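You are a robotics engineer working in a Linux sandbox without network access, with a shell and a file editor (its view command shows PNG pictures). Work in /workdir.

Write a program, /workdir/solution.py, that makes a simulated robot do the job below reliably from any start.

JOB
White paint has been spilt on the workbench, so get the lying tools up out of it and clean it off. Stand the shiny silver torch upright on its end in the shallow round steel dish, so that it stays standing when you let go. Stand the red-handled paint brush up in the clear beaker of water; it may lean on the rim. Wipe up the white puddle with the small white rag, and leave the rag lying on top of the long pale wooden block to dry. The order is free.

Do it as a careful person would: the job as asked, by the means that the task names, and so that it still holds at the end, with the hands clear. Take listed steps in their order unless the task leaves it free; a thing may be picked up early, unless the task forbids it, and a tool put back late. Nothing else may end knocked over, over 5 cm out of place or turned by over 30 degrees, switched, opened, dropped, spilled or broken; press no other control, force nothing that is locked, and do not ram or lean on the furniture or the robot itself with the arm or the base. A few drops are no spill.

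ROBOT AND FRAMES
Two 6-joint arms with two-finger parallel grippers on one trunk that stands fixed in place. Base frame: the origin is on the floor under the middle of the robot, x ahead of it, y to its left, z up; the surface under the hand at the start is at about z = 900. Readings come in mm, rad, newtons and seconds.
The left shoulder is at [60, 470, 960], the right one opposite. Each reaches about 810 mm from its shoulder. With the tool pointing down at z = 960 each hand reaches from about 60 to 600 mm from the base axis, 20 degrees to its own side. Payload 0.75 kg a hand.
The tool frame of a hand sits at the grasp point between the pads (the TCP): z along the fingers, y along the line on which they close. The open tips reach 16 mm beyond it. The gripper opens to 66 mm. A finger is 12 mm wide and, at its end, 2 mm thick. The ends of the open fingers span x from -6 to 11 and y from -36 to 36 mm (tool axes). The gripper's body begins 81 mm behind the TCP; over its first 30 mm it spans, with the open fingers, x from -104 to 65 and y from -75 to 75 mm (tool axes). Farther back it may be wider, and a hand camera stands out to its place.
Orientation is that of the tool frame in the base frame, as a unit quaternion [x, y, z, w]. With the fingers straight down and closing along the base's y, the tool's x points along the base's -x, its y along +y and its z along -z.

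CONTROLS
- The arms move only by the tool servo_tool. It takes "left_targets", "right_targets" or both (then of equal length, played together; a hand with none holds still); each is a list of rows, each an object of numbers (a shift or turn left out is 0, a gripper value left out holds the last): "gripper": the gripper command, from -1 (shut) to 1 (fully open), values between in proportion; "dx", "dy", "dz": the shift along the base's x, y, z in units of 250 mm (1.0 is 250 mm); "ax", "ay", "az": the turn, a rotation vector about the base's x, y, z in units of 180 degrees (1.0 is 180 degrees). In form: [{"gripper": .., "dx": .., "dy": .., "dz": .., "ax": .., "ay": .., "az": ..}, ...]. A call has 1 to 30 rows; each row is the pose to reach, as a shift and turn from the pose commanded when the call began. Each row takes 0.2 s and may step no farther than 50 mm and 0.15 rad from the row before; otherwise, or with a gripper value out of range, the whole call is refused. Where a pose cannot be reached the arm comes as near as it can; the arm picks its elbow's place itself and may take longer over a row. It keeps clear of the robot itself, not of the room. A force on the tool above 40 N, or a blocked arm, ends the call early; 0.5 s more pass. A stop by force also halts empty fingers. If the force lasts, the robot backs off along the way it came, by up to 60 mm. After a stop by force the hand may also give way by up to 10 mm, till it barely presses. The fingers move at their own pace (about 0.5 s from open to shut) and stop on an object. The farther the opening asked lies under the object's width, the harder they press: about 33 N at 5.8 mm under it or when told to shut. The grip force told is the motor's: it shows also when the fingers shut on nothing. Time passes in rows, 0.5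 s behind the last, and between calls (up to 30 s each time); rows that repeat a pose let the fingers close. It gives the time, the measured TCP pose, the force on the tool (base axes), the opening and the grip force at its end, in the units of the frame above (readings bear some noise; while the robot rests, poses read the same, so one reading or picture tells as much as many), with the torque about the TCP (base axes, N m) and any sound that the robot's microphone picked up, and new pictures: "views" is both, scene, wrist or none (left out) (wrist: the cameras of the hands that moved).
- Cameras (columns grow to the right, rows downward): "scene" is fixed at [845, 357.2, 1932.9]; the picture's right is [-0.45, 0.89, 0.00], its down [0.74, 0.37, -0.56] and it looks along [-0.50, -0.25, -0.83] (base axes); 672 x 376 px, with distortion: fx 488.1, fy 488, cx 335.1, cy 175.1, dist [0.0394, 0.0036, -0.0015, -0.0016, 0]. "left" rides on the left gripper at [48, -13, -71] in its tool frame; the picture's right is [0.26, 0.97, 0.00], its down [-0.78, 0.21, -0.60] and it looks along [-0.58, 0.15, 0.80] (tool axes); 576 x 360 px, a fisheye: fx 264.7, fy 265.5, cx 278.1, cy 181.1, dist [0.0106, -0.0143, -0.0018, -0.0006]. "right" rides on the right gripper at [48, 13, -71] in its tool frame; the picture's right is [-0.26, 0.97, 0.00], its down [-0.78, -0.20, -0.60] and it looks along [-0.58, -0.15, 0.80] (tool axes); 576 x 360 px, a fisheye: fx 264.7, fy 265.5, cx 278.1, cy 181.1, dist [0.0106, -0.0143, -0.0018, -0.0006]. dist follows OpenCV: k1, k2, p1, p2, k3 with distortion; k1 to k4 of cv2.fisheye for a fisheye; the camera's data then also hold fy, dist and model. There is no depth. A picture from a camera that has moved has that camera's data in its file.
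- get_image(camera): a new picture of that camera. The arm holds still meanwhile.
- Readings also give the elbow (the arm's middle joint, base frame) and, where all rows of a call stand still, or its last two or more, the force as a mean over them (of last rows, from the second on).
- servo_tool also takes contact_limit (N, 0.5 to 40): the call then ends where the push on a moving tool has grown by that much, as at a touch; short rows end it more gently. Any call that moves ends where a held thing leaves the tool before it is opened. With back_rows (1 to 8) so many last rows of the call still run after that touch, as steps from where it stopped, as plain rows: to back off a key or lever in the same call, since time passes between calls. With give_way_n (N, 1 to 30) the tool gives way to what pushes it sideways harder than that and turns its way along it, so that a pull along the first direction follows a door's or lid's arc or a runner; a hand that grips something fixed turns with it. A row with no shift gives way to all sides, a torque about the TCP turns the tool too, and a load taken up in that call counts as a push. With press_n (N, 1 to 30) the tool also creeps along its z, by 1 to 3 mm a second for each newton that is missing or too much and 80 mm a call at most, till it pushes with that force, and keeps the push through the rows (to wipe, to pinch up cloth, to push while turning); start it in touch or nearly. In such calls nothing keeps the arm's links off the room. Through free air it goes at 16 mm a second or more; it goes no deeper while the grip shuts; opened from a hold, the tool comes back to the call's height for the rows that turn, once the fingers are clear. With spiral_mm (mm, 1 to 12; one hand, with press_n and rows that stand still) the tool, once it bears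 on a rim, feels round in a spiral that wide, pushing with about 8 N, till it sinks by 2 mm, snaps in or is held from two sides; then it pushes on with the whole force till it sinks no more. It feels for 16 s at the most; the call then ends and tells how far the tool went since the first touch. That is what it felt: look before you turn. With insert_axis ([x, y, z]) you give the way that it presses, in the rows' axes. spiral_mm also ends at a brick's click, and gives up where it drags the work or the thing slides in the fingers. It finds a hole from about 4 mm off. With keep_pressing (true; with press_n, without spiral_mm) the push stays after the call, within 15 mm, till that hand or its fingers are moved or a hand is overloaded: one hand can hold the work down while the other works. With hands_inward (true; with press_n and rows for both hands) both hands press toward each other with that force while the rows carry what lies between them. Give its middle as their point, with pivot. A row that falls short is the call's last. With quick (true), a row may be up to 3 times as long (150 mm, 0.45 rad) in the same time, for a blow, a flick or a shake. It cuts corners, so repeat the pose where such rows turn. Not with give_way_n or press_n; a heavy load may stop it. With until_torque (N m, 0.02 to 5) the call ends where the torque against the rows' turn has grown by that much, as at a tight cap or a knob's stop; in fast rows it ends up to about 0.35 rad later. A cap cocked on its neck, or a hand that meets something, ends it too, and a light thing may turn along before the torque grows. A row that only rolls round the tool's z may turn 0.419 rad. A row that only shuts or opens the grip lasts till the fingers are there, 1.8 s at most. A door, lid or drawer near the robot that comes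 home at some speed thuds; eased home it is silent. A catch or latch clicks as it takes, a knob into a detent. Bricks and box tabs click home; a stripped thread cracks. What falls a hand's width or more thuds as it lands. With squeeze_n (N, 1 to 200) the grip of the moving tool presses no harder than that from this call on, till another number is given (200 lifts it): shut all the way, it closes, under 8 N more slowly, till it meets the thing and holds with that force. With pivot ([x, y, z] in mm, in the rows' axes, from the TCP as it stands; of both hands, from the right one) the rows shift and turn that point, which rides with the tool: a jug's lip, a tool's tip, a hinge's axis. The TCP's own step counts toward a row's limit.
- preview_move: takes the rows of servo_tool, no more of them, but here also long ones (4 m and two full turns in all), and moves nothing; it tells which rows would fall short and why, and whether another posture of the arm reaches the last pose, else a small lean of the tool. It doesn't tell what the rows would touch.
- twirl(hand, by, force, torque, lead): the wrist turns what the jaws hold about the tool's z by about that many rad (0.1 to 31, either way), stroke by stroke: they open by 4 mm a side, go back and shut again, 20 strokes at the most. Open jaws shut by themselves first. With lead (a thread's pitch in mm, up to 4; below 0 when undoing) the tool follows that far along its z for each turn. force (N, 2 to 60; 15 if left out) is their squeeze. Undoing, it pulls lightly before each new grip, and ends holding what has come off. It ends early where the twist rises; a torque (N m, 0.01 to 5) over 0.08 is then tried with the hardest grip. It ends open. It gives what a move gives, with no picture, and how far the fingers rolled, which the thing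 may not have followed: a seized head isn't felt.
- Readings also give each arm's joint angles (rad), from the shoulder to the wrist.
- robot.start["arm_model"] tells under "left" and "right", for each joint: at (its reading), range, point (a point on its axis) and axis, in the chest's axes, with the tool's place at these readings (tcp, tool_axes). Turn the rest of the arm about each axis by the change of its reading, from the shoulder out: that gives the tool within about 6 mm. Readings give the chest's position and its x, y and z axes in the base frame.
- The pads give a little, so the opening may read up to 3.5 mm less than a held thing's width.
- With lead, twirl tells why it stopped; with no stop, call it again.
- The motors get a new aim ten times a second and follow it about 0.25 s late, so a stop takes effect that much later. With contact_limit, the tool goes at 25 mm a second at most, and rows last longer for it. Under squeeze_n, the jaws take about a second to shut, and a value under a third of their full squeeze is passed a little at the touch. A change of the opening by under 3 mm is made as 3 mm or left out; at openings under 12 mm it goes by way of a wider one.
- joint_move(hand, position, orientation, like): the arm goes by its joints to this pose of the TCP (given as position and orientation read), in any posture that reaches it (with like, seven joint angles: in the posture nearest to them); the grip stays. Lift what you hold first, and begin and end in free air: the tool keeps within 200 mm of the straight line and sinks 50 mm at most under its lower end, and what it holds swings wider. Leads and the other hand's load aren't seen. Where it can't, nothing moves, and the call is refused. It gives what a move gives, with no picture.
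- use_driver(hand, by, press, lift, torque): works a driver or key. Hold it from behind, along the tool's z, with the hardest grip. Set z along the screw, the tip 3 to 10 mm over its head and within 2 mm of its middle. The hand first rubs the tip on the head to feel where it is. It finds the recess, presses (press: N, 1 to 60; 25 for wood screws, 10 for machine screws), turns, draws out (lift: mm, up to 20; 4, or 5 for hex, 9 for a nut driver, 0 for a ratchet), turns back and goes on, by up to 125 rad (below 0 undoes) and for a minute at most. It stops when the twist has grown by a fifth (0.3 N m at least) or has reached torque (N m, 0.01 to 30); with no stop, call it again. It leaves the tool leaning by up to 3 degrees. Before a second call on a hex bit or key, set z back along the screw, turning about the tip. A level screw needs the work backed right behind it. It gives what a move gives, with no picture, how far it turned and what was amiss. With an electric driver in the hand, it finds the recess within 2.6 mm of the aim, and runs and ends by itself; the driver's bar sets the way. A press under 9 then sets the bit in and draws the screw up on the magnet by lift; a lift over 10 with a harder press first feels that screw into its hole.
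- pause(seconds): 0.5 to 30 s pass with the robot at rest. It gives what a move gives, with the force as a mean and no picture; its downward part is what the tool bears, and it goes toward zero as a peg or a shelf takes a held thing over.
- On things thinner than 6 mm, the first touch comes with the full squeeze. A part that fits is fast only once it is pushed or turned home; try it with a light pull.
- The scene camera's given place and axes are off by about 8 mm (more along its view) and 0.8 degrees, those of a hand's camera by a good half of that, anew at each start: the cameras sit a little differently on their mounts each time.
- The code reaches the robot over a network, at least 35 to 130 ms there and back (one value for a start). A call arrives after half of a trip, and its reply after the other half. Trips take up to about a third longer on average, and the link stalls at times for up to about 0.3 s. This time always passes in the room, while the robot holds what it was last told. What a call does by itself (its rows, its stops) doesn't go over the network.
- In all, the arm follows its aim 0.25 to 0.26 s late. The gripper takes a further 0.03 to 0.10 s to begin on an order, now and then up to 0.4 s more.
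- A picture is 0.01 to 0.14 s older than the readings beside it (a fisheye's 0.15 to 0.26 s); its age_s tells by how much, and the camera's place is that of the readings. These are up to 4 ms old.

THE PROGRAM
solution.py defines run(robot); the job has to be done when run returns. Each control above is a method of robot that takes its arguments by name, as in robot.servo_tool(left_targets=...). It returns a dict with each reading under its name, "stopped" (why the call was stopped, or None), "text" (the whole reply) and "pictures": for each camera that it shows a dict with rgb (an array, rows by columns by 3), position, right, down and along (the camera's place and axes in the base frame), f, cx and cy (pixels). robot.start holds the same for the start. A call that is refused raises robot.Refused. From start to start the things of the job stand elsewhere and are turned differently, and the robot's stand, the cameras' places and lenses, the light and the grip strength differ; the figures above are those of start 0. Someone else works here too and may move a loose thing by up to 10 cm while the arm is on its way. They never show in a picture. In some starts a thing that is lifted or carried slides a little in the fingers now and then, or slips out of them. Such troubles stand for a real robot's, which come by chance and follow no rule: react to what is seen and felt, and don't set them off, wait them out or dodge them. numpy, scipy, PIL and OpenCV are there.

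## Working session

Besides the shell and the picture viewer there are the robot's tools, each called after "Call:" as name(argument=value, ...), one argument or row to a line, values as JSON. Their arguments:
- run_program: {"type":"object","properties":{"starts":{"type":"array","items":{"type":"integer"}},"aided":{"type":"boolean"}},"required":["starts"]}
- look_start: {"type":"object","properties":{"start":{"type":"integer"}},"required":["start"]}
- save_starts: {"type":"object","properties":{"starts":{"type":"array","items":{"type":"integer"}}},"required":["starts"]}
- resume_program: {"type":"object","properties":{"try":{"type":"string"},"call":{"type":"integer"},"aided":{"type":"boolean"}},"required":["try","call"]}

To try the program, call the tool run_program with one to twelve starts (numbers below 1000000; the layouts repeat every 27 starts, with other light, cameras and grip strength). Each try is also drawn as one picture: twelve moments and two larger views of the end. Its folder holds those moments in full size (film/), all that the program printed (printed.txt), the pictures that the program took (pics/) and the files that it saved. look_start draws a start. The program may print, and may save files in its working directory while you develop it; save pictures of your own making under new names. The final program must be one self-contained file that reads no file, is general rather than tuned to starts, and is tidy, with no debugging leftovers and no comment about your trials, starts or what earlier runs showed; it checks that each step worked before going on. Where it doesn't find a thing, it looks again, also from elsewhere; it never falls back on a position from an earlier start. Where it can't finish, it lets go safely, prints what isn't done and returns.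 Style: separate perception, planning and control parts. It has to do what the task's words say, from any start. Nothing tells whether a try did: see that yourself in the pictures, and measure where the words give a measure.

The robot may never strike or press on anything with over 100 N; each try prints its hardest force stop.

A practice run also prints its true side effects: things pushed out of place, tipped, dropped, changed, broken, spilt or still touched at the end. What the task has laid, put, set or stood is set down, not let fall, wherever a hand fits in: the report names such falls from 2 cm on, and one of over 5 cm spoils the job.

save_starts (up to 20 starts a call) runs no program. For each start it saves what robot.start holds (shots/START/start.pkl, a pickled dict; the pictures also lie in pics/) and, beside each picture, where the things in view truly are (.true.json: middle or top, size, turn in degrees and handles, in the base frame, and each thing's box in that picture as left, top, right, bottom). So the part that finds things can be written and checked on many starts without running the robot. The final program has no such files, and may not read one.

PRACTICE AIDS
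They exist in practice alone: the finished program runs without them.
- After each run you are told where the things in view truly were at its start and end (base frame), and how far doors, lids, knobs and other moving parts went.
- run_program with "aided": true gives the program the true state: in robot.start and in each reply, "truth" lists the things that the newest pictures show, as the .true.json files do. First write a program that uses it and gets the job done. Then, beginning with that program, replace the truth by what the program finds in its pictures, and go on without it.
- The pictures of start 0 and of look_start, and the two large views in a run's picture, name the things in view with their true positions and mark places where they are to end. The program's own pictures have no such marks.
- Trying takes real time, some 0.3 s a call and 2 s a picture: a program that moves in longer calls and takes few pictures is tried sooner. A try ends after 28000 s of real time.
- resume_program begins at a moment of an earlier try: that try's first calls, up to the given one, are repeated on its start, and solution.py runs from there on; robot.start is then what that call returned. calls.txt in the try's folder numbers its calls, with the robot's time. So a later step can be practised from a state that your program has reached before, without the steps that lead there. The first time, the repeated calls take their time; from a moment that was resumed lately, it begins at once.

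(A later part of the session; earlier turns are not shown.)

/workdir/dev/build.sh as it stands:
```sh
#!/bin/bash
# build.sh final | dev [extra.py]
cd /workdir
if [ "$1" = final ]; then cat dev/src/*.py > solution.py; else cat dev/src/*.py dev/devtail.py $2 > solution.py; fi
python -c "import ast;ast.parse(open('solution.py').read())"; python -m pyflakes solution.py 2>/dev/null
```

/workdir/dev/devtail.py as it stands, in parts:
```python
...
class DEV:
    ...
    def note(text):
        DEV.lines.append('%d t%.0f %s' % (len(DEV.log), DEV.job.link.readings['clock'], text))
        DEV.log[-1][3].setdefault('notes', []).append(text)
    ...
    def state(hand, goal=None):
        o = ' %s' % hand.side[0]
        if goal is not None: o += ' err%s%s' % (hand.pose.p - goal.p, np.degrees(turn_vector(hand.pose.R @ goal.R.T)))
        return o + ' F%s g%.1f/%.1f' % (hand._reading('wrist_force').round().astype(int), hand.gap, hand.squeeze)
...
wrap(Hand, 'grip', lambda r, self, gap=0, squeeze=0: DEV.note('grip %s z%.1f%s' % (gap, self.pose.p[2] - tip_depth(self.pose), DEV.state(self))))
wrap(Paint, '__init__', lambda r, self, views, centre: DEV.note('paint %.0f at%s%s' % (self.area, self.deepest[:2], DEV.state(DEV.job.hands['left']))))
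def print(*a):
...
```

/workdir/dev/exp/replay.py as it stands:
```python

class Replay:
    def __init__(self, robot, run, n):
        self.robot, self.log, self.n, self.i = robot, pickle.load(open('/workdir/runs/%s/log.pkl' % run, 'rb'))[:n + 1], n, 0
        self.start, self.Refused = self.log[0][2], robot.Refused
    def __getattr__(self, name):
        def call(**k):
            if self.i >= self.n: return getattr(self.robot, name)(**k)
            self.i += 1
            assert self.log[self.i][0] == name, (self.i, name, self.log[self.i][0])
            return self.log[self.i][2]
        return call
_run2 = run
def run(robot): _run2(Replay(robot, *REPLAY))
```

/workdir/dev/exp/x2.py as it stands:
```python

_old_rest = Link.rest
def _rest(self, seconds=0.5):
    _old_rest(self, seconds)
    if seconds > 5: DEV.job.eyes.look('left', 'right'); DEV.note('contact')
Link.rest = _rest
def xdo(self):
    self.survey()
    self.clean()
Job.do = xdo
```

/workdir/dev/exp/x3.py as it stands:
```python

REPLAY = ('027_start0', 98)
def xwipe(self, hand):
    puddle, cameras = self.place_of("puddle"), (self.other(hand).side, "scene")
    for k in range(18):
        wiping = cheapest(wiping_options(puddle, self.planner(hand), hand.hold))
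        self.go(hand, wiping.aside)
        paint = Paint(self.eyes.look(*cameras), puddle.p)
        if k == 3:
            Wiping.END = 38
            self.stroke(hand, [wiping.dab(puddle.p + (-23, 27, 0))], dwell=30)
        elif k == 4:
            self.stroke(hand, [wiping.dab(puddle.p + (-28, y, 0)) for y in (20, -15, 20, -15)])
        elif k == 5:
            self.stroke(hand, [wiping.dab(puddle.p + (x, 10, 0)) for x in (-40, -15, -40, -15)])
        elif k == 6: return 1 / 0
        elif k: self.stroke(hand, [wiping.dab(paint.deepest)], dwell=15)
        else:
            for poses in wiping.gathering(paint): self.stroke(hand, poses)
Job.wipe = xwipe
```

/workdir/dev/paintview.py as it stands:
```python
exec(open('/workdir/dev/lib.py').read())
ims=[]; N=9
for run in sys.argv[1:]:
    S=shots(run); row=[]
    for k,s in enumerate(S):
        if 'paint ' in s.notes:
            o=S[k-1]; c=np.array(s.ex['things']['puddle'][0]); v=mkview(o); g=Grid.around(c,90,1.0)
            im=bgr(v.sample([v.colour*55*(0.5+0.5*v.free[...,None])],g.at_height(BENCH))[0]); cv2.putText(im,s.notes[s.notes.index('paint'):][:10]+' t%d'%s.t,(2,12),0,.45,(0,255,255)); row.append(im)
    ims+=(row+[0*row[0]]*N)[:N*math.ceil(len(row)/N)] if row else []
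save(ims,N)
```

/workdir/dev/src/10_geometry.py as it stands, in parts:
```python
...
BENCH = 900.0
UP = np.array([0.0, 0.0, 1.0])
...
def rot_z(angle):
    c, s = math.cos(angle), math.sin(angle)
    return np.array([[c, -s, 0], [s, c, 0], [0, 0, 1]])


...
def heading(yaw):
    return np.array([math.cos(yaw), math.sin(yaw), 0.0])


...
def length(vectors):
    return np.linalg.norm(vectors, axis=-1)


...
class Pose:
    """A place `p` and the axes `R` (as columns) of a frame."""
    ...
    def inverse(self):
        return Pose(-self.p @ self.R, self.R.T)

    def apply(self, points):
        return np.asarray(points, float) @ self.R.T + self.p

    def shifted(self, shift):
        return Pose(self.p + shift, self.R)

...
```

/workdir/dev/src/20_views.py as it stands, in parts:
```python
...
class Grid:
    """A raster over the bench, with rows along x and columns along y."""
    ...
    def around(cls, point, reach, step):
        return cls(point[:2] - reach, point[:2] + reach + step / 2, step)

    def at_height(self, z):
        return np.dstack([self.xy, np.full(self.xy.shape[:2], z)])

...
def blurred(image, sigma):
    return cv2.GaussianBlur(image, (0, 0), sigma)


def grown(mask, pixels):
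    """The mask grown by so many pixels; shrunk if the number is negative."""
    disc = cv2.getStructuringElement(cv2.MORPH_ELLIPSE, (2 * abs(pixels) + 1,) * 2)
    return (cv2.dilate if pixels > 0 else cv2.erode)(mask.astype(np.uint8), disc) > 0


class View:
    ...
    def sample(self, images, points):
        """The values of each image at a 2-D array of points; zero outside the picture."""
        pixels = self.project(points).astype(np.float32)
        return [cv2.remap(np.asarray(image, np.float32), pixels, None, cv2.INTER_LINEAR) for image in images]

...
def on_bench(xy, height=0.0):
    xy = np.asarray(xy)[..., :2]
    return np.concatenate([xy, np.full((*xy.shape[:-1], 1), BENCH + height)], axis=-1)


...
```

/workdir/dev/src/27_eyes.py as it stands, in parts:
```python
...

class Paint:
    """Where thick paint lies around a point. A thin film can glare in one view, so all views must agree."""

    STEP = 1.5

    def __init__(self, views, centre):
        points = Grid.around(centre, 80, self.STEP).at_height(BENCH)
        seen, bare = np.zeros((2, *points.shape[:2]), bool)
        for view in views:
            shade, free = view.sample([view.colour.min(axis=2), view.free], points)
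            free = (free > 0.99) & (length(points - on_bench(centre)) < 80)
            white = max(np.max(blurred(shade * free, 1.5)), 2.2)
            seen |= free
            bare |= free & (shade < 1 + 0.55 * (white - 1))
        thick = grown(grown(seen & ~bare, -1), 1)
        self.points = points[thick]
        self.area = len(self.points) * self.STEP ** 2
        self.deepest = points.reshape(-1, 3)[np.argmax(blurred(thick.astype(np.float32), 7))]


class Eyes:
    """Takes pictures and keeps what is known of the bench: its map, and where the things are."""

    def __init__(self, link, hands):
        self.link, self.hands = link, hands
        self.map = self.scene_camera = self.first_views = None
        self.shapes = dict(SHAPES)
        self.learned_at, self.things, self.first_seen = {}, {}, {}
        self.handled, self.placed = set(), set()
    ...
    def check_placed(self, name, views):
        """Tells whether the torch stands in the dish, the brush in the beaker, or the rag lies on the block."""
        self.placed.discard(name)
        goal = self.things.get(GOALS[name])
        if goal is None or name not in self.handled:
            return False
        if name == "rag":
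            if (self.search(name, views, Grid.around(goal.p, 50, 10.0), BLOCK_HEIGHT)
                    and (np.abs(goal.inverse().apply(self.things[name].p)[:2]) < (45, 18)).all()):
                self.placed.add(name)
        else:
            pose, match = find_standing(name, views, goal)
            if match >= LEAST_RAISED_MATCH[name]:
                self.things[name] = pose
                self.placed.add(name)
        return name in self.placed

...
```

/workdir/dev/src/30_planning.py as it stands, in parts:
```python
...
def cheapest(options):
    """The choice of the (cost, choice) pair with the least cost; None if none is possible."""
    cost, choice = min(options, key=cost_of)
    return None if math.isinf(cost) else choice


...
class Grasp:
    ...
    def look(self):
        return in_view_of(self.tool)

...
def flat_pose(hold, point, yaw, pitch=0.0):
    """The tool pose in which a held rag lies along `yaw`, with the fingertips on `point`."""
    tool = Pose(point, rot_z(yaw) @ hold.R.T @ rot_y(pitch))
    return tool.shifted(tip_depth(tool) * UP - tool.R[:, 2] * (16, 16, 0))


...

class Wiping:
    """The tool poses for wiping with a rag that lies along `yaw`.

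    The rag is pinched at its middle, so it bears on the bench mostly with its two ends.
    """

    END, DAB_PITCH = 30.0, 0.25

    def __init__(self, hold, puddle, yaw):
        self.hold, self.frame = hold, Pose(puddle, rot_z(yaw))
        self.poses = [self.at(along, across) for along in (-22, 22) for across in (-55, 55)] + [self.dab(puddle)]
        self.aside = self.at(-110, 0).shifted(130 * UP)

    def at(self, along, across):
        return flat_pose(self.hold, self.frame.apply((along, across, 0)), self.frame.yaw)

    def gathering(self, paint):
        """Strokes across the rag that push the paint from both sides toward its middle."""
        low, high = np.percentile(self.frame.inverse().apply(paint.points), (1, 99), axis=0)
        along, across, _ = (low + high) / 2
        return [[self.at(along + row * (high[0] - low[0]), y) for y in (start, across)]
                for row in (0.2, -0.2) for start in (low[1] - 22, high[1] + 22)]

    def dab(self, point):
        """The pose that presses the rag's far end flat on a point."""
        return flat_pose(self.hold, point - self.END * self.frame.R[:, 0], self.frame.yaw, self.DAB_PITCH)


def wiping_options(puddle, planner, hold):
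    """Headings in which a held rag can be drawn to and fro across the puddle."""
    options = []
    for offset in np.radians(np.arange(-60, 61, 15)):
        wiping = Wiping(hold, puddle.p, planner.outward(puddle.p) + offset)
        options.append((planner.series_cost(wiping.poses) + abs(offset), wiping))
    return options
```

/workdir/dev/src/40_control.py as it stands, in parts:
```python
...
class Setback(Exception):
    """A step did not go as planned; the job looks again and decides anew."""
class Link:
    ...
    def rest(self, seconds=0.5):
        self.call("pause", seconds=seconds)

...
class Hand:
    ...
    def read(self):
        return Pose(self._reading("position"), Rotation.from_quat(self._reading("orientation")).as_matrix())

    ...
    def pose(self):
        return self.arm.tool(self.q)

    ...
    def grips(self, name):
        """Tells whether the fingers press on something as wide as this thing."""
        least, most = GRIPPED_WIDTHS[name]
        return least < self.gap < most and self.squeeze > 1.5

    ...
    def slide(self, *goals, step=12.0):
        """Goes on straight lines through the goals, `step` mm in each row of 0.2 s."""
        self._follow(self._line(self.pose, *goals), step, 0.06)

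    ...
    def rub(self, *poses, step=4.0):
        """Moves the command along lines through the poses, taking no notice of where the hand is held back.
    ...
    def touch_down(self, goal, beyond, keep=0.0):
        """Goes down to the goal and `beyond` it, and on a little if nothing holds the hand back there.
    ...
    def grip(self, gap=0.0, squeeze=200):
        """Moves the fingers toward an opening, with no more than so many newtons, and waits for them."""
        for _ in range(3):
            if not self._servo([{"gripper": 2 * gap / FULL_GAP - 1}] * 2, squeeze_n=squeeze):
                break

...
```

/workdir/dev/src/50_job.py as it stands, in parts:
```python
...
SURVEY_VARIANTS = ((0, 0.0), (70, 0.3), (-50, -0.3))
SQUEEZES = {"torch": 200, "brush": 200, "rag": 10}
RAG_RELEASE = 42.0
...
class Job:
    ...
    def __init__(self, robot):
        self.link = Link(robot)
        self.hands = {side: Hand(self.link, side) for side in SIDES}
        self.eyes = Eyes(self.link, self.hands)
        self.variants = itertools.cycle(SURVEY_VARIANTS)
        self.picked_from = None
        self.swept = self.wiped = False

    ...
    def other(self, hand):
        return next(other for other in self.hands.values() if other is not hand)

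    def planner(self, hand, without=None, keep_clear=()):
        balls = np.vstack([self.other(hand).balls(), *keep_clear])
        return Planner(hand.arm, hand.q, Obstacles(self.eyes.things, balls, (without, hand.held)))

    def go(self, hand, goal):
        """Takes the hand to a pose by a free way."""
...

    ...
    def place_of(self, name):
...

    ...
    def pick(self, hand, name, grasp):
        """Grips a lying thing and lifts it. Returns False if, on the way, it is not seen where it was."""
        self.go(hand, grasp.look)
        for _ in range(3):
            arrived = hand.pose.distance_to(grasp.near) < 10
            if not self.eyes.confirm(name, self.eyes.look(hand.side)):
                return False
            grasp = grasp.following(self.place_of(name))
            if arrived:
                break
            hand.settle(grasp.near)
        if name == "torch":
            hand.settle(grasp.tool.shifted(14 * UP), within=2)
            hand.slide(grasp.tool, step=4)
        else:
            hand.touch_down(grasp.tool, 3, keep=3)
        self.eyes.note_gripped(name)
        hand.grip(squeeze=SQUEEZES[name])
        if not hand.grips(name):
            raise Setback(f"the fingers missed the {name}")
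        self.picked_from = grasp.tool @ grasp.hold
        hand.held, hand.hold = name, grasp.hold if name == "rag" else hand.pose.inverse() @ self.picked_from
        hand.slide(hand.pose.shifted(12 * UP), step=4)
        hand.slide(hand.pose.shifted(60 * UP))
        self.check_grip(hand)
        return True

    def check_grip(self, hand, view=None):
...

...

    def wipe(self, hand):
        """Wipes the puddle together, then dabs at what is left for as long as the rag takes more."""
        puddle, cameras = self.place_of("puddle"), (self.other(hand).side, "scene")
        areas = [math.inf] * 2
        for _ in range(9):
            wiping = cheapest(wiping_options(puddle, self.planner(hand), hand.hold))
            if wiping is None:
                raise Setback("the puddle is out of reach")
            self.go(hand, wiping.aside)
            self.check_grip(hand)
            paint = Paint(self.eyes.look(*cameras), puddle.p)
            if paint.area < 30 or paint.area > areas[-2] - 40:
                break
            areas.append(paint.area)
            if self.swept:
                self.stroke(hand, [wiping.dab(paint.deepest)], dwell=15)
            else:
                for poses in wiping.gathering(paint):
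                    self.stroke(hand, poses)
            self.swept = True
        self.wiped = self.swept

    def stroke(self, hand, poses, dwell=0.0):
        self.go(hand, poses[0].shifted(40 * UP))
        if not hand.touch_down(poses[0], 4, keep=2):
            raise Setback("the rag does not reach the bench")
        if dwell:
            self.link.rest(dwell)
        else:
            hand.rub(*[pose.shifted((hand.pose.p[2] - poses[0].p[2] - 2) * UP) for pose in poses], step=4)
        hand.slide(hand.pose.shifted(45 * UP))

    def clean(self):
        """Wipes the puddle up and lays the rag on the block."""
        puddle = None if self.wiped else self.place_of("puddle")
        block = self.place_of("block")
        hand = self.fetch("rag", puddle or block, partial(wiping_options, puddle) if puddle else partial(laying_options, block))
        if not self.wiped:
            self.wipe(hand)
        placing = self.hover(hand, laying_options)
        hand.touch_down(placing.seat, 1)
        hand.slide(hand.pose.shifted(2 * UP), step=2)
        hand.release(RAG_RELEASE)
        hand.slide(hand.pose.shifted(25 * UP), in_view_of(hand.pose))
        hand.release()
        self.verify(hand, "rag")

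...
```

```bash
cd /workdir && sed -i "s/'027_start0', 98/'027_start0', 100/" dev/exp/x3.py && dev/build.sh dev "dev/exp/x2.py dev/exp/x3.py dev/exp/replay.py"
```

```text
(no output)
```

Call:
resume_program(
  try="027_start0",
  call=100,
)

```text
start 0: the program ran to its end; ended at 263 s after 39 calls; force stops 0; side effects: rag is still touched; picture: runs/030_start0/film.png
truly, at the start (base frame, mm): torch middle [336.0, 98.0, 922.0], turned -74.0 degrees; steel parts dish middle [525.0, 92.0, 921.0], turned -100.0 degrees; paint brush middle [343.0, -238.0, 908.0], turned 171.0 degrees; water beaker middle [453.0, -102.0, 960.0], turned 68.0 degrees; white rag middle [495.0, 241.0, 903.0], its own corners [[442.0, 257.0, 903.0], [514.0, 193.0, 903.0], [547.0, 223.0, 903.0], [475.0, 287.0, 903.0]], 100% lying open; maple offcut middle [374.0, 509.0, 910.0], turned -11.0 degrees; sanding block middle [528.0, -539.0, 910.0], turned -42.0 degrees; inner neck holder bar middle [159.0, -807.0, 1020.0], turned to -0.0 degrees (shut 0.0, open 110.0); guitar neck middle [104.0, -771.0, 992.0], turned -21.0 degrees; black meter plug middle [597.0, -670.0, 967.0], turned -86.0 degrees; neck screw middle [496.0, -748.0, 920.0], turned -111.0 degrees; red meter plug middle [606.0, -688.0, 967.0], turned -86.0 degrees; high E guitar string middle [224.0, -824.0, 944.0]; B guitar string middle [200.0, -821.0, 941.0]; G guitar string middle [182.0, -815.0, 933.0]; neck screw middle [516.0, -741.0, 903.0], turned -110.0 degrees
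truly, at the end (base frame, mm): torch middle [336.0, 100.0, 922.0], turned -75.0 degrees; steel parts dish middle [525.0, 92.0, 921.0], turned -100.0 degrees; paint brush middle [343.0, -238.0, 908.0], turned 171.0 degrees; water beaker middle [453.0, -102.0, 960.0], turned 68.0 degrees; white rag middle [262.0, 53.0, 1045.0], its own corners [[235.0, 92.0, 1039.0], [258.0, 17.0, 1033.0], [277.0, 14.0, 1032.0], [260.0, 94.0, 1040.0]], 45% lying open; maple offcut middle [374.0, 509.0, 910.0], turned -11.0 degrees; pliers middle [572.0, -120.0, 908.0], turned -98.0 degrees
truly, parts that move: inner neck holder bar turns from 0 (shut) to 110 (open) degrees: -0 at the start, -0 to -0 on the way, -0 at the end; cleaner start key slides from 0 (shut) to 2 (open) mm: -0 at the start, -0 to -0 on the way, -0 at the end; buffing wheel turns from 0 (shut) to 360 (open) degrees: 0 at the start, 0 to 0 on the way, 0 at the end; cleaner lid turns from 0 (shut) to 105 (open) degrees: -0 at the start, -0 to -0 on the way, -0 at the end; kitchen scale tare button slides from 0 (shut) to 2 (open) mm: -0 at the start, -0 to -0 on the way, -0 at the end
```

```bash
cd /workdir && python dev/paintview.py runs/030_start0; grep -E 'touch' runs/030_start0/notes.txt | tail -3 | cut -c1-90
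```

```text
106 t189 touch True l err[ 0.3  0.8 -0.9][-0.2 -0.6 -0. ] F[-3  6 -7] g4.8/10.9
121 t234 touch True l err[-0.3 -1.9 -1. ][-0.5  0.3  0.6] F[-4 10 -6] g4.8/9.8
134 t253 touch True l err[-0.4  1.4 -0.5][-0.3  0.2 -0. ] F[ 0  2 -2] g4.8/10.6
```

View /workdir/view/m0.png

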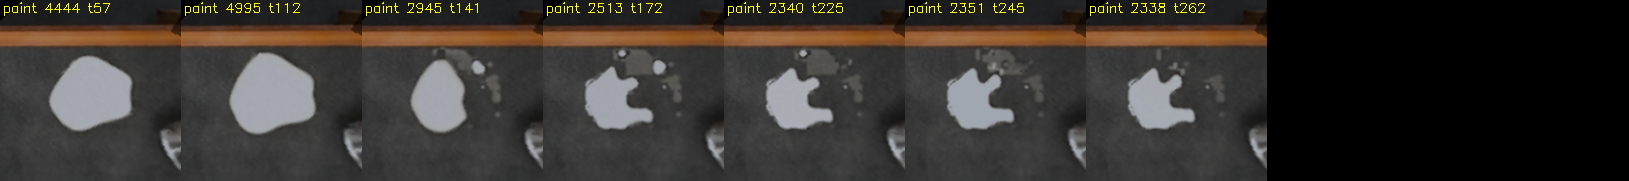

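```bash
cd /workdir; python - <<'EOF'
p='dev/src/27_eyes.py'; s=open(p).read()
i=s.index('class Paint:'); j=s.index('class Eyes:')
s=s[:i]+'''class Patch:
    """A part of the bench: its area, its innermost point, and its points near that one."""

    def __init__(self, grid, mask):
        points = grid.at_height(BENCH)
        self.area = mask.sum() * grid.step ** 2
        self.middle = points.reshape(-1, 3)[np.argmax(blurred(mask.astype(np.float32), 8 / grid.step) * mask)]
        self.core = points[mask & (length(points - self.middle) < 28)]


class Paint:
    """The paint around a point: its largest pool, and the smears and drops apart from that.

    A thin film can glare in one view, so paint counts as thick only where all views agree.
    """

    REACH = 66.0

    def __init__(self, views, centre):
        grid = Grid.around(centre, self.REACH, 1.5)
        points = grid.at_height(BENCH)
        seen, shallow, bare = np.zeros((3, *points.shape[:2]), bool)
        for view in views:
            shade, free = view.sample([view.colour.min(axis=2), view.free], points)
            free = (free > 0.99) & (length(points - on_bench(centre)) < self.REACH)
            if free.mean() > 0.2:
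                shade = shade / np.percentile(shade[free], 45)
                white = max(np.max(blurred(shade * free, 1.5)), 2.2)
                seen |= free
                shallow |= free & (shade < 1 + 0.55 * (white - 1))
                bare |= free & (shade < 1.25)
        thick, soiled = (grown(grown(seen & ~mask, -1), 1) for mask in (shallow, bare))
        count, labels = cv2.connectedComponents(thick.astype(np.uint8))
        pool = labels == 1 + np.argmax(np.bincount(labels.ravel(), minlength=max(count, 2))[1:])
        self.pool, self.smears = Patch(grid, pool), Patch(grid, soiled & ~grown(pool, 4))
        self.in_sight = seen.mean() > 0.6
        self.amount = (thick.sum() + 0.2 * (soiled & ~thick).sum()) * grid.step ** 2


'''+s[j:]
open(p,'w').write(s)

p='dev/src/30_planning.py'; s=open(p).read()
i=s.index('class Wiping:'); j=s.index('def wiping_options')
s=s[:i]+'''class Wiping:
    """The tool poses for wiping with a rag that lies along `yaw`.

    The rag is pinched at its middle and pitched so that its far end lies on the bench.
    """

    END, PITCH = 33.0, 0.25

    def __init__(self, hold, puddle, yaw):
        self.hold, self.frame = hold, Pose(puddle, rot_z(yaw))
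        self.poses = [self.at(along, across) for along in (-40, 40) for across in (-45, 45)]
        self.aside = self.at(-80, 0).shifted(130 * UP)

    def at(self, along, across):
        return flat_pose(self.hold, self.frame.apply((along - self.END, across, 0)), self.frame.yaw, self.PITCH)

    def mop(self, pool):
        """Slow rounds within a pool, which take it up without spreading it."""
        along, across, _ = self.frame.inverse().apply(pool.middle)
        radius = np.clip(0.6 * math.sqrt(pool.area / math.pi) - 4, 3, 14)
        return [self.at(along + radius * math.cos(angle), across + radius * math.sin(angle))
                for angle in np.arange(0, 90 / radius, math.pi / 3)]

    def scrub(self, smears):
        """Strokes to and fro over the worst of the smears."""
        points = self.frame.inverse().apply(smears.core)
        poses = []
        for along in np.linspace(points[:, 0].max(), points[:, 0].min(), 2 + int(np.ptp(points[:, 0]) / 9)):
            row = points[np.argsort(np.abs(points[:, 0] - along))[:len(points) // 3 + 1], 1]
            poses += [self.at(along, across) for across in (row.min() - 8, row.max() + 8, row.min() - 8)]
        return poses


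'''+s[j:]
open(p,'w').write(s)

p='dev/src/50_job.py'; s=open(p).read()
s=s.replace('"rag": 10}','"rag": 3}')
i=s.index('    def wipe(self, hand):'); j=s.index('    def clean(self):')
s=s[:i]+'''    def wipe(self, hand):
        """Mops the puddle for as long as the rag takes more.

        A nearly full rag no longer lifts smears, so these come first while much of the pool is left.
        """
        puddle, cameras = self.place_of("puddle"), (self.other(hand).side, "scene")
        least, idle, scrubs = math.inf, 0, 0
        for _ in range(24):
            wiping = cheapest(wiping_options(puddle, self.planner(hand), hand.hold))
            if wiping is None:
                raise Setback("the puddle is out of reach")
            self.go(hand, wiping.aside)
            self.check_grip(hand)
            paint = Paint(self.eyes.look(*cameras), puddle.p)
            idle = 0 if paint.amount < least - 25 else idle + 1
            least = least if idle else paint.amount
            if paint.amount < 20 or idle == 4:
                break
            if paint.pool.area < 30 or (paint.pool.area > 700 and paint.smears.area > 40 and scrubs < 2):
                self.stroke(hand, wiping.scrub(paint.smears), 2.5)
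                scrubs += 1
            else:
                self.stroke(hand, wiping.mop(paint.pool), 1.0)
                scrubs = 0
        self.wiped = True

    def stroke(self, hand, poses, step):
        self.go(hand, poses[0].shifted(40 * UP))
        if not hand.touch_down(poses[0], 4, keep=1):
            raise Setback("the rag does not reach the bench")
        hand.rub(*[pose.shifted((hand.pose.p[2] - poses[0].p[2] - 1) * UP) for pose in poses], step=step)
        hand.slide(hand.pose.shifted(45 * UP))

'''+s[j:]
s=s.replace("self.swept = self.wiped = False","self.wiped = False")
open(p,'w').write(s)
p='dev/src/40_control.py'; s=open(p).read()
s=s.replace("self.squeeze > 1.5","self.squeeze > 1")
open(p,'w').write(s)
p='dev/devtail.py'; s=open(p).read()
s=s.replace("DEV.note('paint %.0f at%s%s' % (self.area, self.deepest[:2], DEV.state(DEV.job.hands['left'])))","DEV.note('paint %.0f p%.0f s%.0f at%s%s%s' % (self.amount, self.pool.area, self.smears.area, self.pool.middle[:2], self.smears.middle[:2], DEV.state(DEV.job.hands['left'])))")
open(p,'w').write(s)
p='dev/paintview.py'; s=open(p).read()
s=s.replace("s.notes[s.notes.index('paint'):][:10]+' t%d'%s.t,(2,12),0,.45","' '.join(s.notes[s.notes.index('paint'):].split()[1:4])+' t%d'%s.t,(2,12),0,.42")
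open(p,'w').write(s)
EOF
dev/build.sh dev dev/exp/x2.py
```

```text
(no output)
```

Call:
run_program(
  starts=[2,0],
)

```text
start 2: the program ran to its end; ended at 47 s after 28 calls; force stops 0; side effects: rag is still touched; rag was laid on the spill, not wiped over it; picture: runs/031_start2/film.png
truly, at the start (base frame, mm): torch middle [314.0, 272.0, 922.0], turned 82.0 degrees; steel parts dish middle [495.0, 85.0, 921.0], turned 176.0 degrees; paint brush middle [362.0, -384.0, 908.0], turned 130.0 degrees; water beaker middle [456.0, -91.0, 960.0], turned 92.0 degrees; white rag middle [495.0, 241.0, 903.0], its own corners [[442.0, 257.0, 903.0], [514.0, 193.0, 903.0], [547.0, 223.0, 903.0], [475.0, 287.0, 903.0]], 100% lying open; maple offcut middle [302.0, 467.0, 910.0], turned -59.0 degrees; sanding block middle [528.0, -539.0, 910.0], turned -42.0 degrees; inner neck holder bar middle [159.0, -807.0, 1020.0], turned to -0.0 degrees (shut 0.0, open 110.0); guitar neck middle [104.0, -771.0, 992.0], turned -21.0 degrees; black meter plug middle [597.0, -670.0, 967.0], turned -86.0 degrees; spare knob middle [622.0, -514.0, 912.0], turned -90.0 degrees; red meter plug middle [606.0, -688.0, 967.0], turned -86.0 degrees; high E guitar string middle [224.0, -824.0, 944.0]; B guitar string middle [200.0, -821.0, 941.0]; G guitar string middle [182.0, -815.0, 933.0]; D guitar string middle [177.0, -820.0, 930.0]
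truly, at the end (base frame, mm): torch middle [314.0, 272.0, 922.0], turned 82.0 degrees; steel parts dish middle [495.0, 85.0, 921.0], turned 176.0 degrees; paint brush middle [362.0, -384.0, 908.0], turned 130.0 degrees; water beaker middle [456.0, -91.0, 960.0], turned 92.0 degrees; white rag middle [493.0, 238.0, 904.0], its own corners [[440.0, 256.0, 903.0], [510.0, 190.0, 903.0], [544.0, 219.0, 903.0], [475.0, 284.0, 903.0]], 100% lying open; maple offcut middle [302.0, 467.0, 910.0], turned -59.0 degrees; cleaner start key middle [713.0, 105.0, 940.0], slid to -0.0 (shut 0.0, open 2.0); dull control plate middle [590.0, 480.0, 901.0], turned -95.0 degrees; old bridge plate middle [500.0, 500.0, 906.0], turned -90.0 degrees; ultrasonic cleaner middle [790.0, 140.0, 947.0], turned -90.0 degrees; buffing wheel middle [790.0, 366.0, 1010.0], turned to 0.0 degrees (shut 0.0, open 360.0); cleaner lid middle [806.0, 140.0, 998.0], turned to -0.0 degrees (shut 0.0, open 105.0); pliers middle [572.0, -120.0, 908.0], turned -98.0 degrees; buffer power key middle [740.0, 530.0, 935.0], slid to -0.0 (shut 0.0, open 2.0); fret wire middle [810.0, 18.0, 901.0], turned 3.0 degrees; fret wire middle [802.0, -1.0, 901.0], turned -2.0 degrees
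truly, parts that move: inner neck holder bar turns from 0 (shut) to 110 (open) degrees: -0 at the start, -0 to -0 on the way, -0 at the end; cleaner start key slides from 0 (shut) to 2 (open) mm: -0 at the start, -0 to -0 on the way, -0 at the end; buffing wheel turns from 0 (shut) to 360 (open) degrees: 0 at the start, 0 to 0 on the way, 0 at the end; buffer power key slides from 0 (shut) to 2 (open) mm: -0 at the start, -0 to -0 on the way, -0 at the end; cleaner lid turns from 0 (shut) to 105 (open) degrees: -0 at the start, -0 to -0 on the way, -0 at the end
Traceback (most recent call last):
  File "solution.py", line 1723, in run
    try: _run(robot)
         ~~~~^^^^^^^
  File "solution.py", line 1666, in run
    Job(robot).do()
    ~~~~~~~~~~~~~^^
  File "solution.py", line 1737, in xdo
    self.clean()
    ~~~~~~~~~~^^
  File "solution.py", line 1623, in clean
    hand = self.fetch("rag", puddle or block, partial(wiping_options, puddle) if puddle else partial(laying_options, block))
  File "solution.py", line 1479, in fetch
    if self.pick(hand, name, grasp):
       ~~~~~~~~~^^^^^^^^^^^^^^^^^^^
  File "solution.py", line 1507, in pick
    raise Setback(f"the fingers missed the {name}")
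<run_path>.Setback: the fingers missed the rag

start 0: the program ran to its end; ended at 45 s after 28 calls; force stops 0; side effects: rag is still touched; rag was laid on the spill, not wiped over it; picture: runs/031_start0/film.png
truly, at the start (base frame, mm): torch middle [336.0, 98.0, 922.0], turned -74.0 degrees; steel parts dish middle [525.0, 92.0, 921.0], turned -100.0 degrees; paint brush middle [343.0, -238.0, 908.0], turned 171.0 degrees; water beaker middle [453.0, -102.0, 960.0], turned 68.0 degrees; white rag middle [495.0, 241.0, 903.0], its own corners [[442.0, 257.0, 903.0], [514.0, 193.0, 903.0], [547.0, 223.0, 903.0], [475.0, 287.0, 903.0]], 100% lying open; maple offcut middle [374.0, 509.0, 910.0], turned -11.0 degrees; sanding block middle [528.0, -539.0, 910.0], turned -42.0 degrees; inner neck holder bar middle [159.0, -807.0, 1020.0], turned to -0.0 degrees (shut 0.0, open 110.0); guitar neck middle [104.0, -771.0, 992.0], turned -21.0 degrees; black meter plug middle [597.0, -670.0, 967.0], turned -86.0 degrees; neck screw middle [496.0, -748.0, 920.0], turned -111.0 degrees; red meter plug middle [606.0, -688.0, 967.0], turned -86.0 degrees; high E guitar string middle [224.0, -824.0, 944.0]; B guitar string middle [200.0, -821.0, 941.0]; G guitar string middle [182.0, -815.0, 933.0]; neck screw middle [516.0, -741.0, 903.0], turned -110.0 degrees
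truly, at the end (base frame, mm): torch middle [336.0, 98.0, 922.0], turned -74.0 degrees; steel parts dish middle [525.0, 92.0, 921.0], turned -100.0 degrees; paint brush middle [343.0, -238.0, 908.0], turned 171.0 degrees; water beaker middle [453.0, -102.0, 960.0], turned 68.0 degrees; white rag middle [495.0, 241.0, 904.0], its own corners [[442.0, 257.0, 903.0], [513.0, 194.0, 903.0], [547.0, 223.0, 903.0], [476.0, 287.0, 903.0]], 100% lying open; maple offcut middle [374.0, 509.0, 910.0], turned -11.0 degrees; cleaner start key middle [713.0, 105.0, 940.0], slid to -0.0 (shut 0.0, open 2.0); dull control plate middle [590.0, 480.0, 901.0], turned -95.0 degrees; old bridge plate middle [500.0, 500.0, 906.0], turned -90.0 degrees; ultrasonic cleaner middle [790.0, 140.0, 947.0], turned -90.0 degrees; buffing wheel middle [790.0, 366.0, 1010.0], turned to 0.0 degrees (shut 0.0, open 360.0); cleaner lid middle [806.0, 140.0, 998.0], turned to -0.0 degrees (shut 0.0, open 105.0); pliers middle [572.0, -120.0, 908.0], turned -98.0 degrees; cross screwdriver middle [680.0, -120.0, 915.0], turned -84.0 degrees; waste water tub middle [940.0, 285.0, 950.0], turned -90.0 degrees
truly, parts that move: inner neck holder bar turns from 0 (shut) to 110 (open) degrees: -0 at the start, -0 to -0 on the way, -0 at the end; cleaner start key slides from 0 (shut) to 2 (open) mm: -0 at the start, -0 to -0 on the way, -0 at the end; buffing wheel turns from 0 (shut) to 360 (open) degrees: 0 at the start, 0 to 0 on the way, 0 at the end; buffer power key slides from 0 (shut) to 2 (open) mm: -0 at the start, -0 to -0 on the way, -0 at the end; cleaner lid turns from 0 (shut) to 105 (open) degrees: -0 at the start, -0 to -0 on the way, -0 at the end
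Traceback (most recent call last):
  File "solution.py", line 1723, in run
    try: _run(robot)
         ~~~~^^^^^^^
  File "solution.py", line 1666, in run
    Job(robot).do()
    ~~~~~~~~~~~~~^^
  File "solution.py", line 1737, in xdo
    self.clean()
    ~~~~~~~~~~^^
  File "solution.py", line 1623, in clean
    hand = self.fetch("rag", puddle or block, partial(wiping_options, puddle) if puddle else partial(laying_options, block))
  File "solution.py", line 1479, in fetch
    if self.pick(hand, name, grasp):
       ~~~~~~~~~^^^^^^^^^^^^^^^^^^^
  File "solution.py", line 1507, in pick
    raise Setback(f"the fingers missed the {name}")
<run_path>.Setback: the fingers missed the rag
```

```bash
cd /workdir && python dev/paintview.py runs/031_start2 runs/031_start0; grep -hE 'grip|PRINT|STOP' runs/031_start*/notes.txt | cut -c1-90; grep -h paint runs/031_start*/notes.txt | awk '{print $NF}' | tr '\n' ' '
```

```text
29 t45 grip 0 z900.6 l F[ 3  3 10] g47.2/2.2
29 t45 PRINT Traceback (most recent call last):
29 t47 grip 0 z900.2 l F[-6  0 10] g49.3/2.5
29 t47 PRINT Traceback (most recent call last):Traceback (most recent call last):
  File "/workdir/dev/paintview.py", line 10, in <module>
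    save(ims,N)
    ~~~~^^^^^^^
  File "<string>", line 21, in save
  File "/workdir/dev/montage.py", line 3, in mont
    h=max(i.shape[0] for i in ims); w=max(i.shape[1] for i in ims)
ValueError: max() iterable argument is empty
```

View /workdir/view/m0.png

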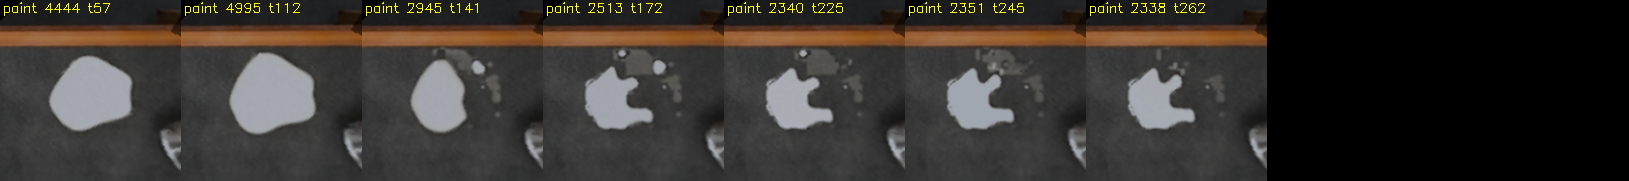

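```bash
cd /workdir && python - <<'EOF'
p='dev/src/50_job.py'; s=open(p).read()
s=s.replace('''        hand.grip(squeeze=SQUEEZES[name])
''','''        if name == "rag":
            hand.grip(RAG_PINCH)
        hand.grip(squeeze=SQUEEZES[name])
''').replace('"rag": 3}\nRAG_RELEASE = 42.0','"rag": 2}\nRAG_PINCH, RAG_RELEASE = 12.0, 42.0')
open(p,'w').write(s)
EOF
dev/build.sh dev dev/exp/x2.py
```

```text
(no output)
```

Call:
run_program(
  starts=[2],
  aided=true,
)

```text
start 2: the program ran to its end; ended at 908 s after 416 calls; force stops 0; side effects: none; picture: runs/032_start2/film.png
truly, at the start (base frame, mm): torch middle [314.0, 272.0, 922.0], turned 82.0 degrees; steel parts dish middle [495.0, 85.0, 921.0], turned 176.0 degrees; paint brush middle [362.0, -384.0, 908.0], turned 130.0 degrees; water beaker middle [456.0, -91.0, 960.0], turned 92.0 degrees; white rag middle [495.0, 241.0, 903.0], its own corners [[442.0, 257.0, 903.0], [514.0, 193.0, 903.0], [547.0, 223.0, 903.0], [475.0, 287.0, 903.0]], 100% lying open; maple offcut middle [302.0, 467.0, 910.0], turned -59.0 degrees; sanding block middle [528.0, -539.0, 910.0], turned -42.0 degrees; inner neck holder bar middle [159.0, -807.0, 1020.0], turned to -0.0 degrees (shut 0.0, open 110.0); guitar neck middle [104.0, -771.0, 992.0], turned -21.0 degrees; black meter plug middle [597.0, -670.0, 967.0], turned -86.0 degrees; spare knob middle [622.0, -514.0, 912.0], turned -90.0 degrees; red meter plug middle [606.0, -688.0, 967.0], turned -86.0 degrees; high E guitar string middle [224.0, -824.0, 944.0]; B guitar string middle [200.0, -821.0, 941.0]; G guitar string middle [182.0, -815.0, 933.0]; D guitar string middle [177.0, -820.0, 930.0]
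truly, at the end (base frame, mm): torch middle [314.0, 272.0, 922.0], turned 82.0 degrees; steel parts dish middle [495.0, 85.0, 921.0], turned 176.0 degrees; paint brush middle [362.0, -384.0, 908.0], turned 130.0 degrees; water beaker middle [456.0, -91.0, 960.0], turned 92.0 degrees; white rag middle [295.0, 471.0, 924.0], its own corners [[256.0, 497.0, 923.0], [289.0, 427.0, 923.0], [331.0, 437.0, 923.0], [293.0, 517.0, 923.0]], 95% lying open; maple offcut middle [302.0, 467.0, 910.0], turned -59.0 degrees; old bridge plate middle [500.0, 500.0, 906.0], turned -90.0 degrees; dull control plate middle [590.0, 480.0, 901.0], turned -95.0 degrees; pliers middle [572.0, -120.0, 908.0], turned -98.0 degrees
truly, parts that move: inner neck holder bar turns from 0 (shut) to 110 (open) degrees: -0 at the start, -0 to -0 on the way, -0 at the end; cleaner start key slides from 0 (shut) to 2 (open) mm: -0 at the start, -0 to -0 on the way, -0 at the end; buffing wheel turns from 0 (shut) to 360 (open) degrees: 0 at the start, 0 to 0 on the way, 0 at the end; buffer power key slides from 0 (shut) to 2 (open) mm: -0 at the start, -0 to -0 on the way, -0 at the end; cleaner lid turns from 0 (shut) to 105 (open) degrees: -0 at the start, -0 to -0 on the way, -0 at the end
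```

```bash
cd /workdir && python dev/paintview.py runs/032_start2; grep -hE 'grip|PRINT|STOP' runs/032_start*/notes.txt | cut -c1-90; grep -h paint runs/032_start*/notes.txt | awk '{print $NF}' | tr '\n' ' '
```

```text
29 t44 STOP stopped in row 1 (left hand): the held thing left the tool; the commanded pose
30 t45 grip 12.0 z900.7 l F[1 0 1] g10.5/0.6
31 t46 grip 0 z900.8 l F[ 2 -1  1] g5.9/24.3
413 t904 grip 42.0 z924.3 l F[ 4  1 -7] g42.3/0.0
415 t907 grip 66.0 z985.2 l F[ 0 -3 -3] g66.1/0.1
g8.0/4.4 g8.4/3.6 g8.4/3.6 g8.4/3.3 g8.4/3.7 g8.4/3.7 g8.4/3.8 g8.4/3.4 g8.4/3.7 g8.4/3.7 g8.4/3.7 g8.4/3.4 g8.4/4.2 g8.4/3.3 g8.4/3.4 g8.4/3.7 g8.4/3.2 g8.4/3.8 g8.4/3.4 g8.4/3.9 g8.4/3.5 g8.4/3.2 g8.4/3.8 g8.4/3.7 
```

View /workdir/view/m0.png

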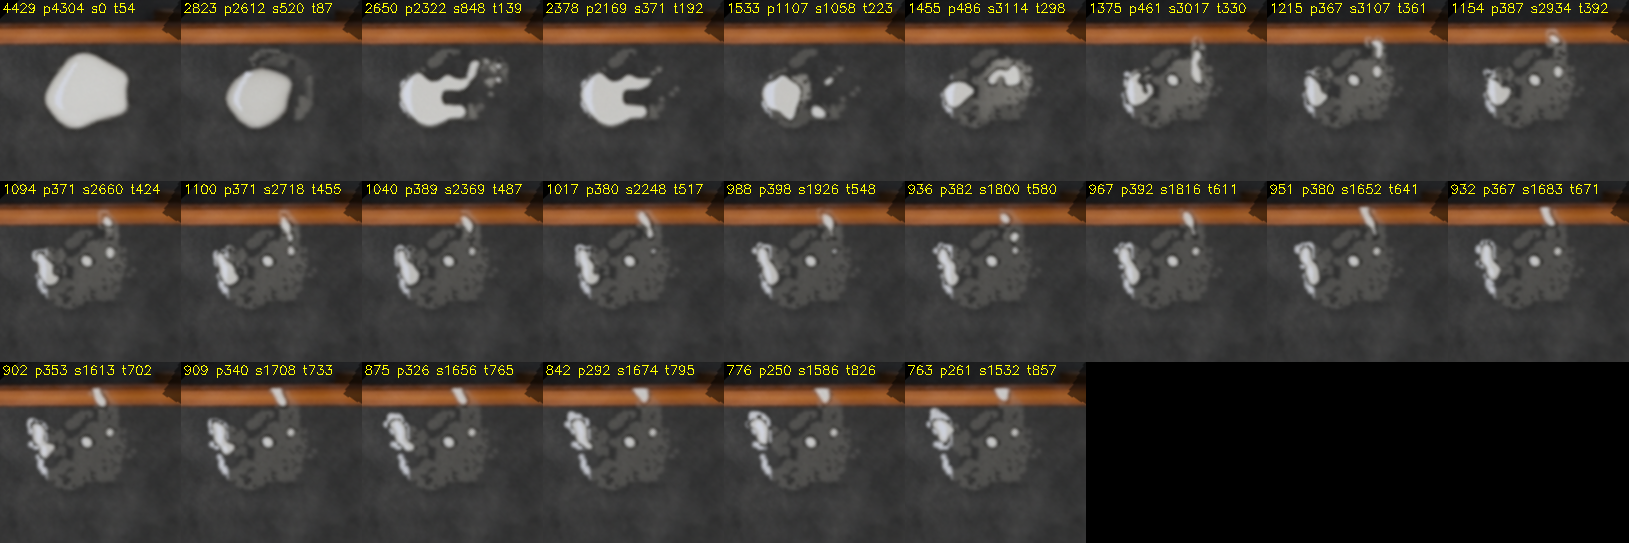

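```bash
cd /workdir; python - <<'EOF'
p='dev/src/27_eyes.py'; s=open(p).read()
i=s.index('class Patch:'); j=s.index('class Eyes:')
s=s[:i]+'''class Paint:
    """Where thick paint lies around a point. A thin film can glare in one view, so all views must agree."""

    REACH, STEP = 70.0, 1.5

    def __init__(self, views, centre):
        points = Grid.around(centre, self.REACH, self.STEP).at_height(BENCH)
        near = length(points - on_bench(centre)) < self.REACH
        seen, bare = np.zeros((2, *near.shape), bool)
        for view in views:
            shade, free = view.sample([view.colour.min(axis=2), view.free], points)
            free = near & (free > 0.99)
            white = max(np.max(blurred(shade * free, 1.5)), 2.2)
            seen |= free
            bare |= free & (shade < 1 + 0.55 * (white - 1))
        thick = grown(grown(seen & ~bare, -1), 1)
        self.in_sight = seen[near].mean() > 0.75
        self.area = thick.sum() * self.STEP ** 2
        self.deepest = points.reshape(-1, 3)[np.argmax(blurred(thick.astype(np.float32), 7) * thick)]


'''+s[j:]
open(p,'w').write(s)

p='dev/src/30_planning.py'; s=open(p).read()
i=s.index('class Wiping:'); j=s.index('def wiping_options')
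s=s[:i]+'''class Wiping:
    """The tool poses for wiping with a rag that lies along `yaw`.

    The rag is pinched at its middle, so it bears on the bench mostly with its two ends.
    The fingertips stay within REACH of the puddle's middle, as the bench may end just beyond.
    """

    REACH, END = 42.0, 33.0

    def __init__(self, hold, puddle, yaw):
        self.hold, self.frame = hold, Pose(puddle, rot_z(yaw))
        self.poses = [self.at(*self.REACH * heading(quarter * math.pi / 2)[:2]) for quarter in range(4)]
        self.aside = self.at(0, 0).shifted(130 * UP - 110 * heading(yaw))

    def at(self, along, across):
        offset = np.array([along, across, 0]) / max(1, math.hypot(along, across) / self.REACH)
        return flat_pose(self.hold, self.frame.apply(offset), self.frame.yaw)

    def strokes(self, count):
        """Two strokes across the rag that push the paint together. The ends cover another strip each time."""
        along = (10, -12, 0)[count % 3]
        return [[self.at(along, start), self.at(along, -start / 5)] for start in (-self.REACH, self.REACH)]

    def dab(self, point, count):
        """The pose that rests an end of the rag on a point, each time with another part of it."""
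        along, across, _ = self.frame.inverse().apply(point) + 6 * heading(2.4 * count)
        return self.at(along - math.copysign(self.END, along), across)


'''+s[j:]
open(p,'w').write(s)

p='dev/src/50_job.py'; s=open(p).read()
i=s.index('    def wipe(self, hand):'); j=s.index('    def clean(self):')
s=s[:i]+'''    def wipe(self, hand):
        """Wipes the puddle, then dabs at the rest for as long as the rag takes more: a wet rag would smear it."""
        puddle, cameras = self.place_of("puddle"), (self.other(hand).side, "scene")
        least, idle = math.inf, 0
        for count in range(20):
            wiping = cheapest(wiping_options(puddle, self.planner(hand), hand.hold))
            if wiping is None:
                raise Setback("the puddle is out of reach")
            self.go(hand, wiping.aside)
            self.check_grip(hand)
            paint = Paint(self.eyes.look(*cameras), puddle.p)
            if not paint.in_sight:
                raise Setback("the puddle is hidden")
            self.paint_left.append(paint.area)
            wet = paint.area < 0.45 * self.paint_left[0] or count > 5
            least, idle = (paint.area, 0) if paint.area < least - 25 else (least, idle + wet)
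            if paint.area < 30 or idle == 3:
                break
            for poses in [[wiping.dab(paint.deepest, count)]] if wet else wiping.strokes(count):
                self.stroke(hand, poses)
        self.wiped = True

    def stroke(self, hand, poses):
        """Draws the rag through the poses, or lets it soak if there is only one."""
        self.go(hand, poses[0].shifted(40 * UP))
        if not hand.touch_down(poses[0], 4, keep=1):
            raise Setback("the rag does not reach the bench")
        if len(poses) == 1:
            self.link.rest(20)
        else:
            hand.rub(*[pose.shifted((hand.pose.p[2] - poses[0].p[2] - 1) * UP) for pose in poses], step=2.4)
        hand.slide(hand.pose.shifted(45 * UP))

'''+s[j:]
s=s.replace("self.wiped = False","self.wiped, self.paint_left = False, []")
open(p,'w').write(s)
p='dev/devtail.py'; s=open(p).read()
s=s.replace("DEV.note('paint %.0f p%.0f s%.0f at%s%s%s' % (self.amount, self.pool.area, self.smears.area, self.pool.middle[:2], self.smears.middle[:2], DEV.state(DEV.job.hands['left'])))","DEV.note('paint %.0f at%s%s' % (self.area, self.deepest[:2].round().astype(int), DEV.state(DEV.job.hands['left'])))")
open(p,'w').write(s)
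p='dev/paintview.py'; s=open(p).read()
s=s.replace(".split()[1:4])",".split()[1:2])")
open(p,'w').write(s)
EOF
dev/build.sh dev dev/exp/x2.py
```

```text
(no output)
```

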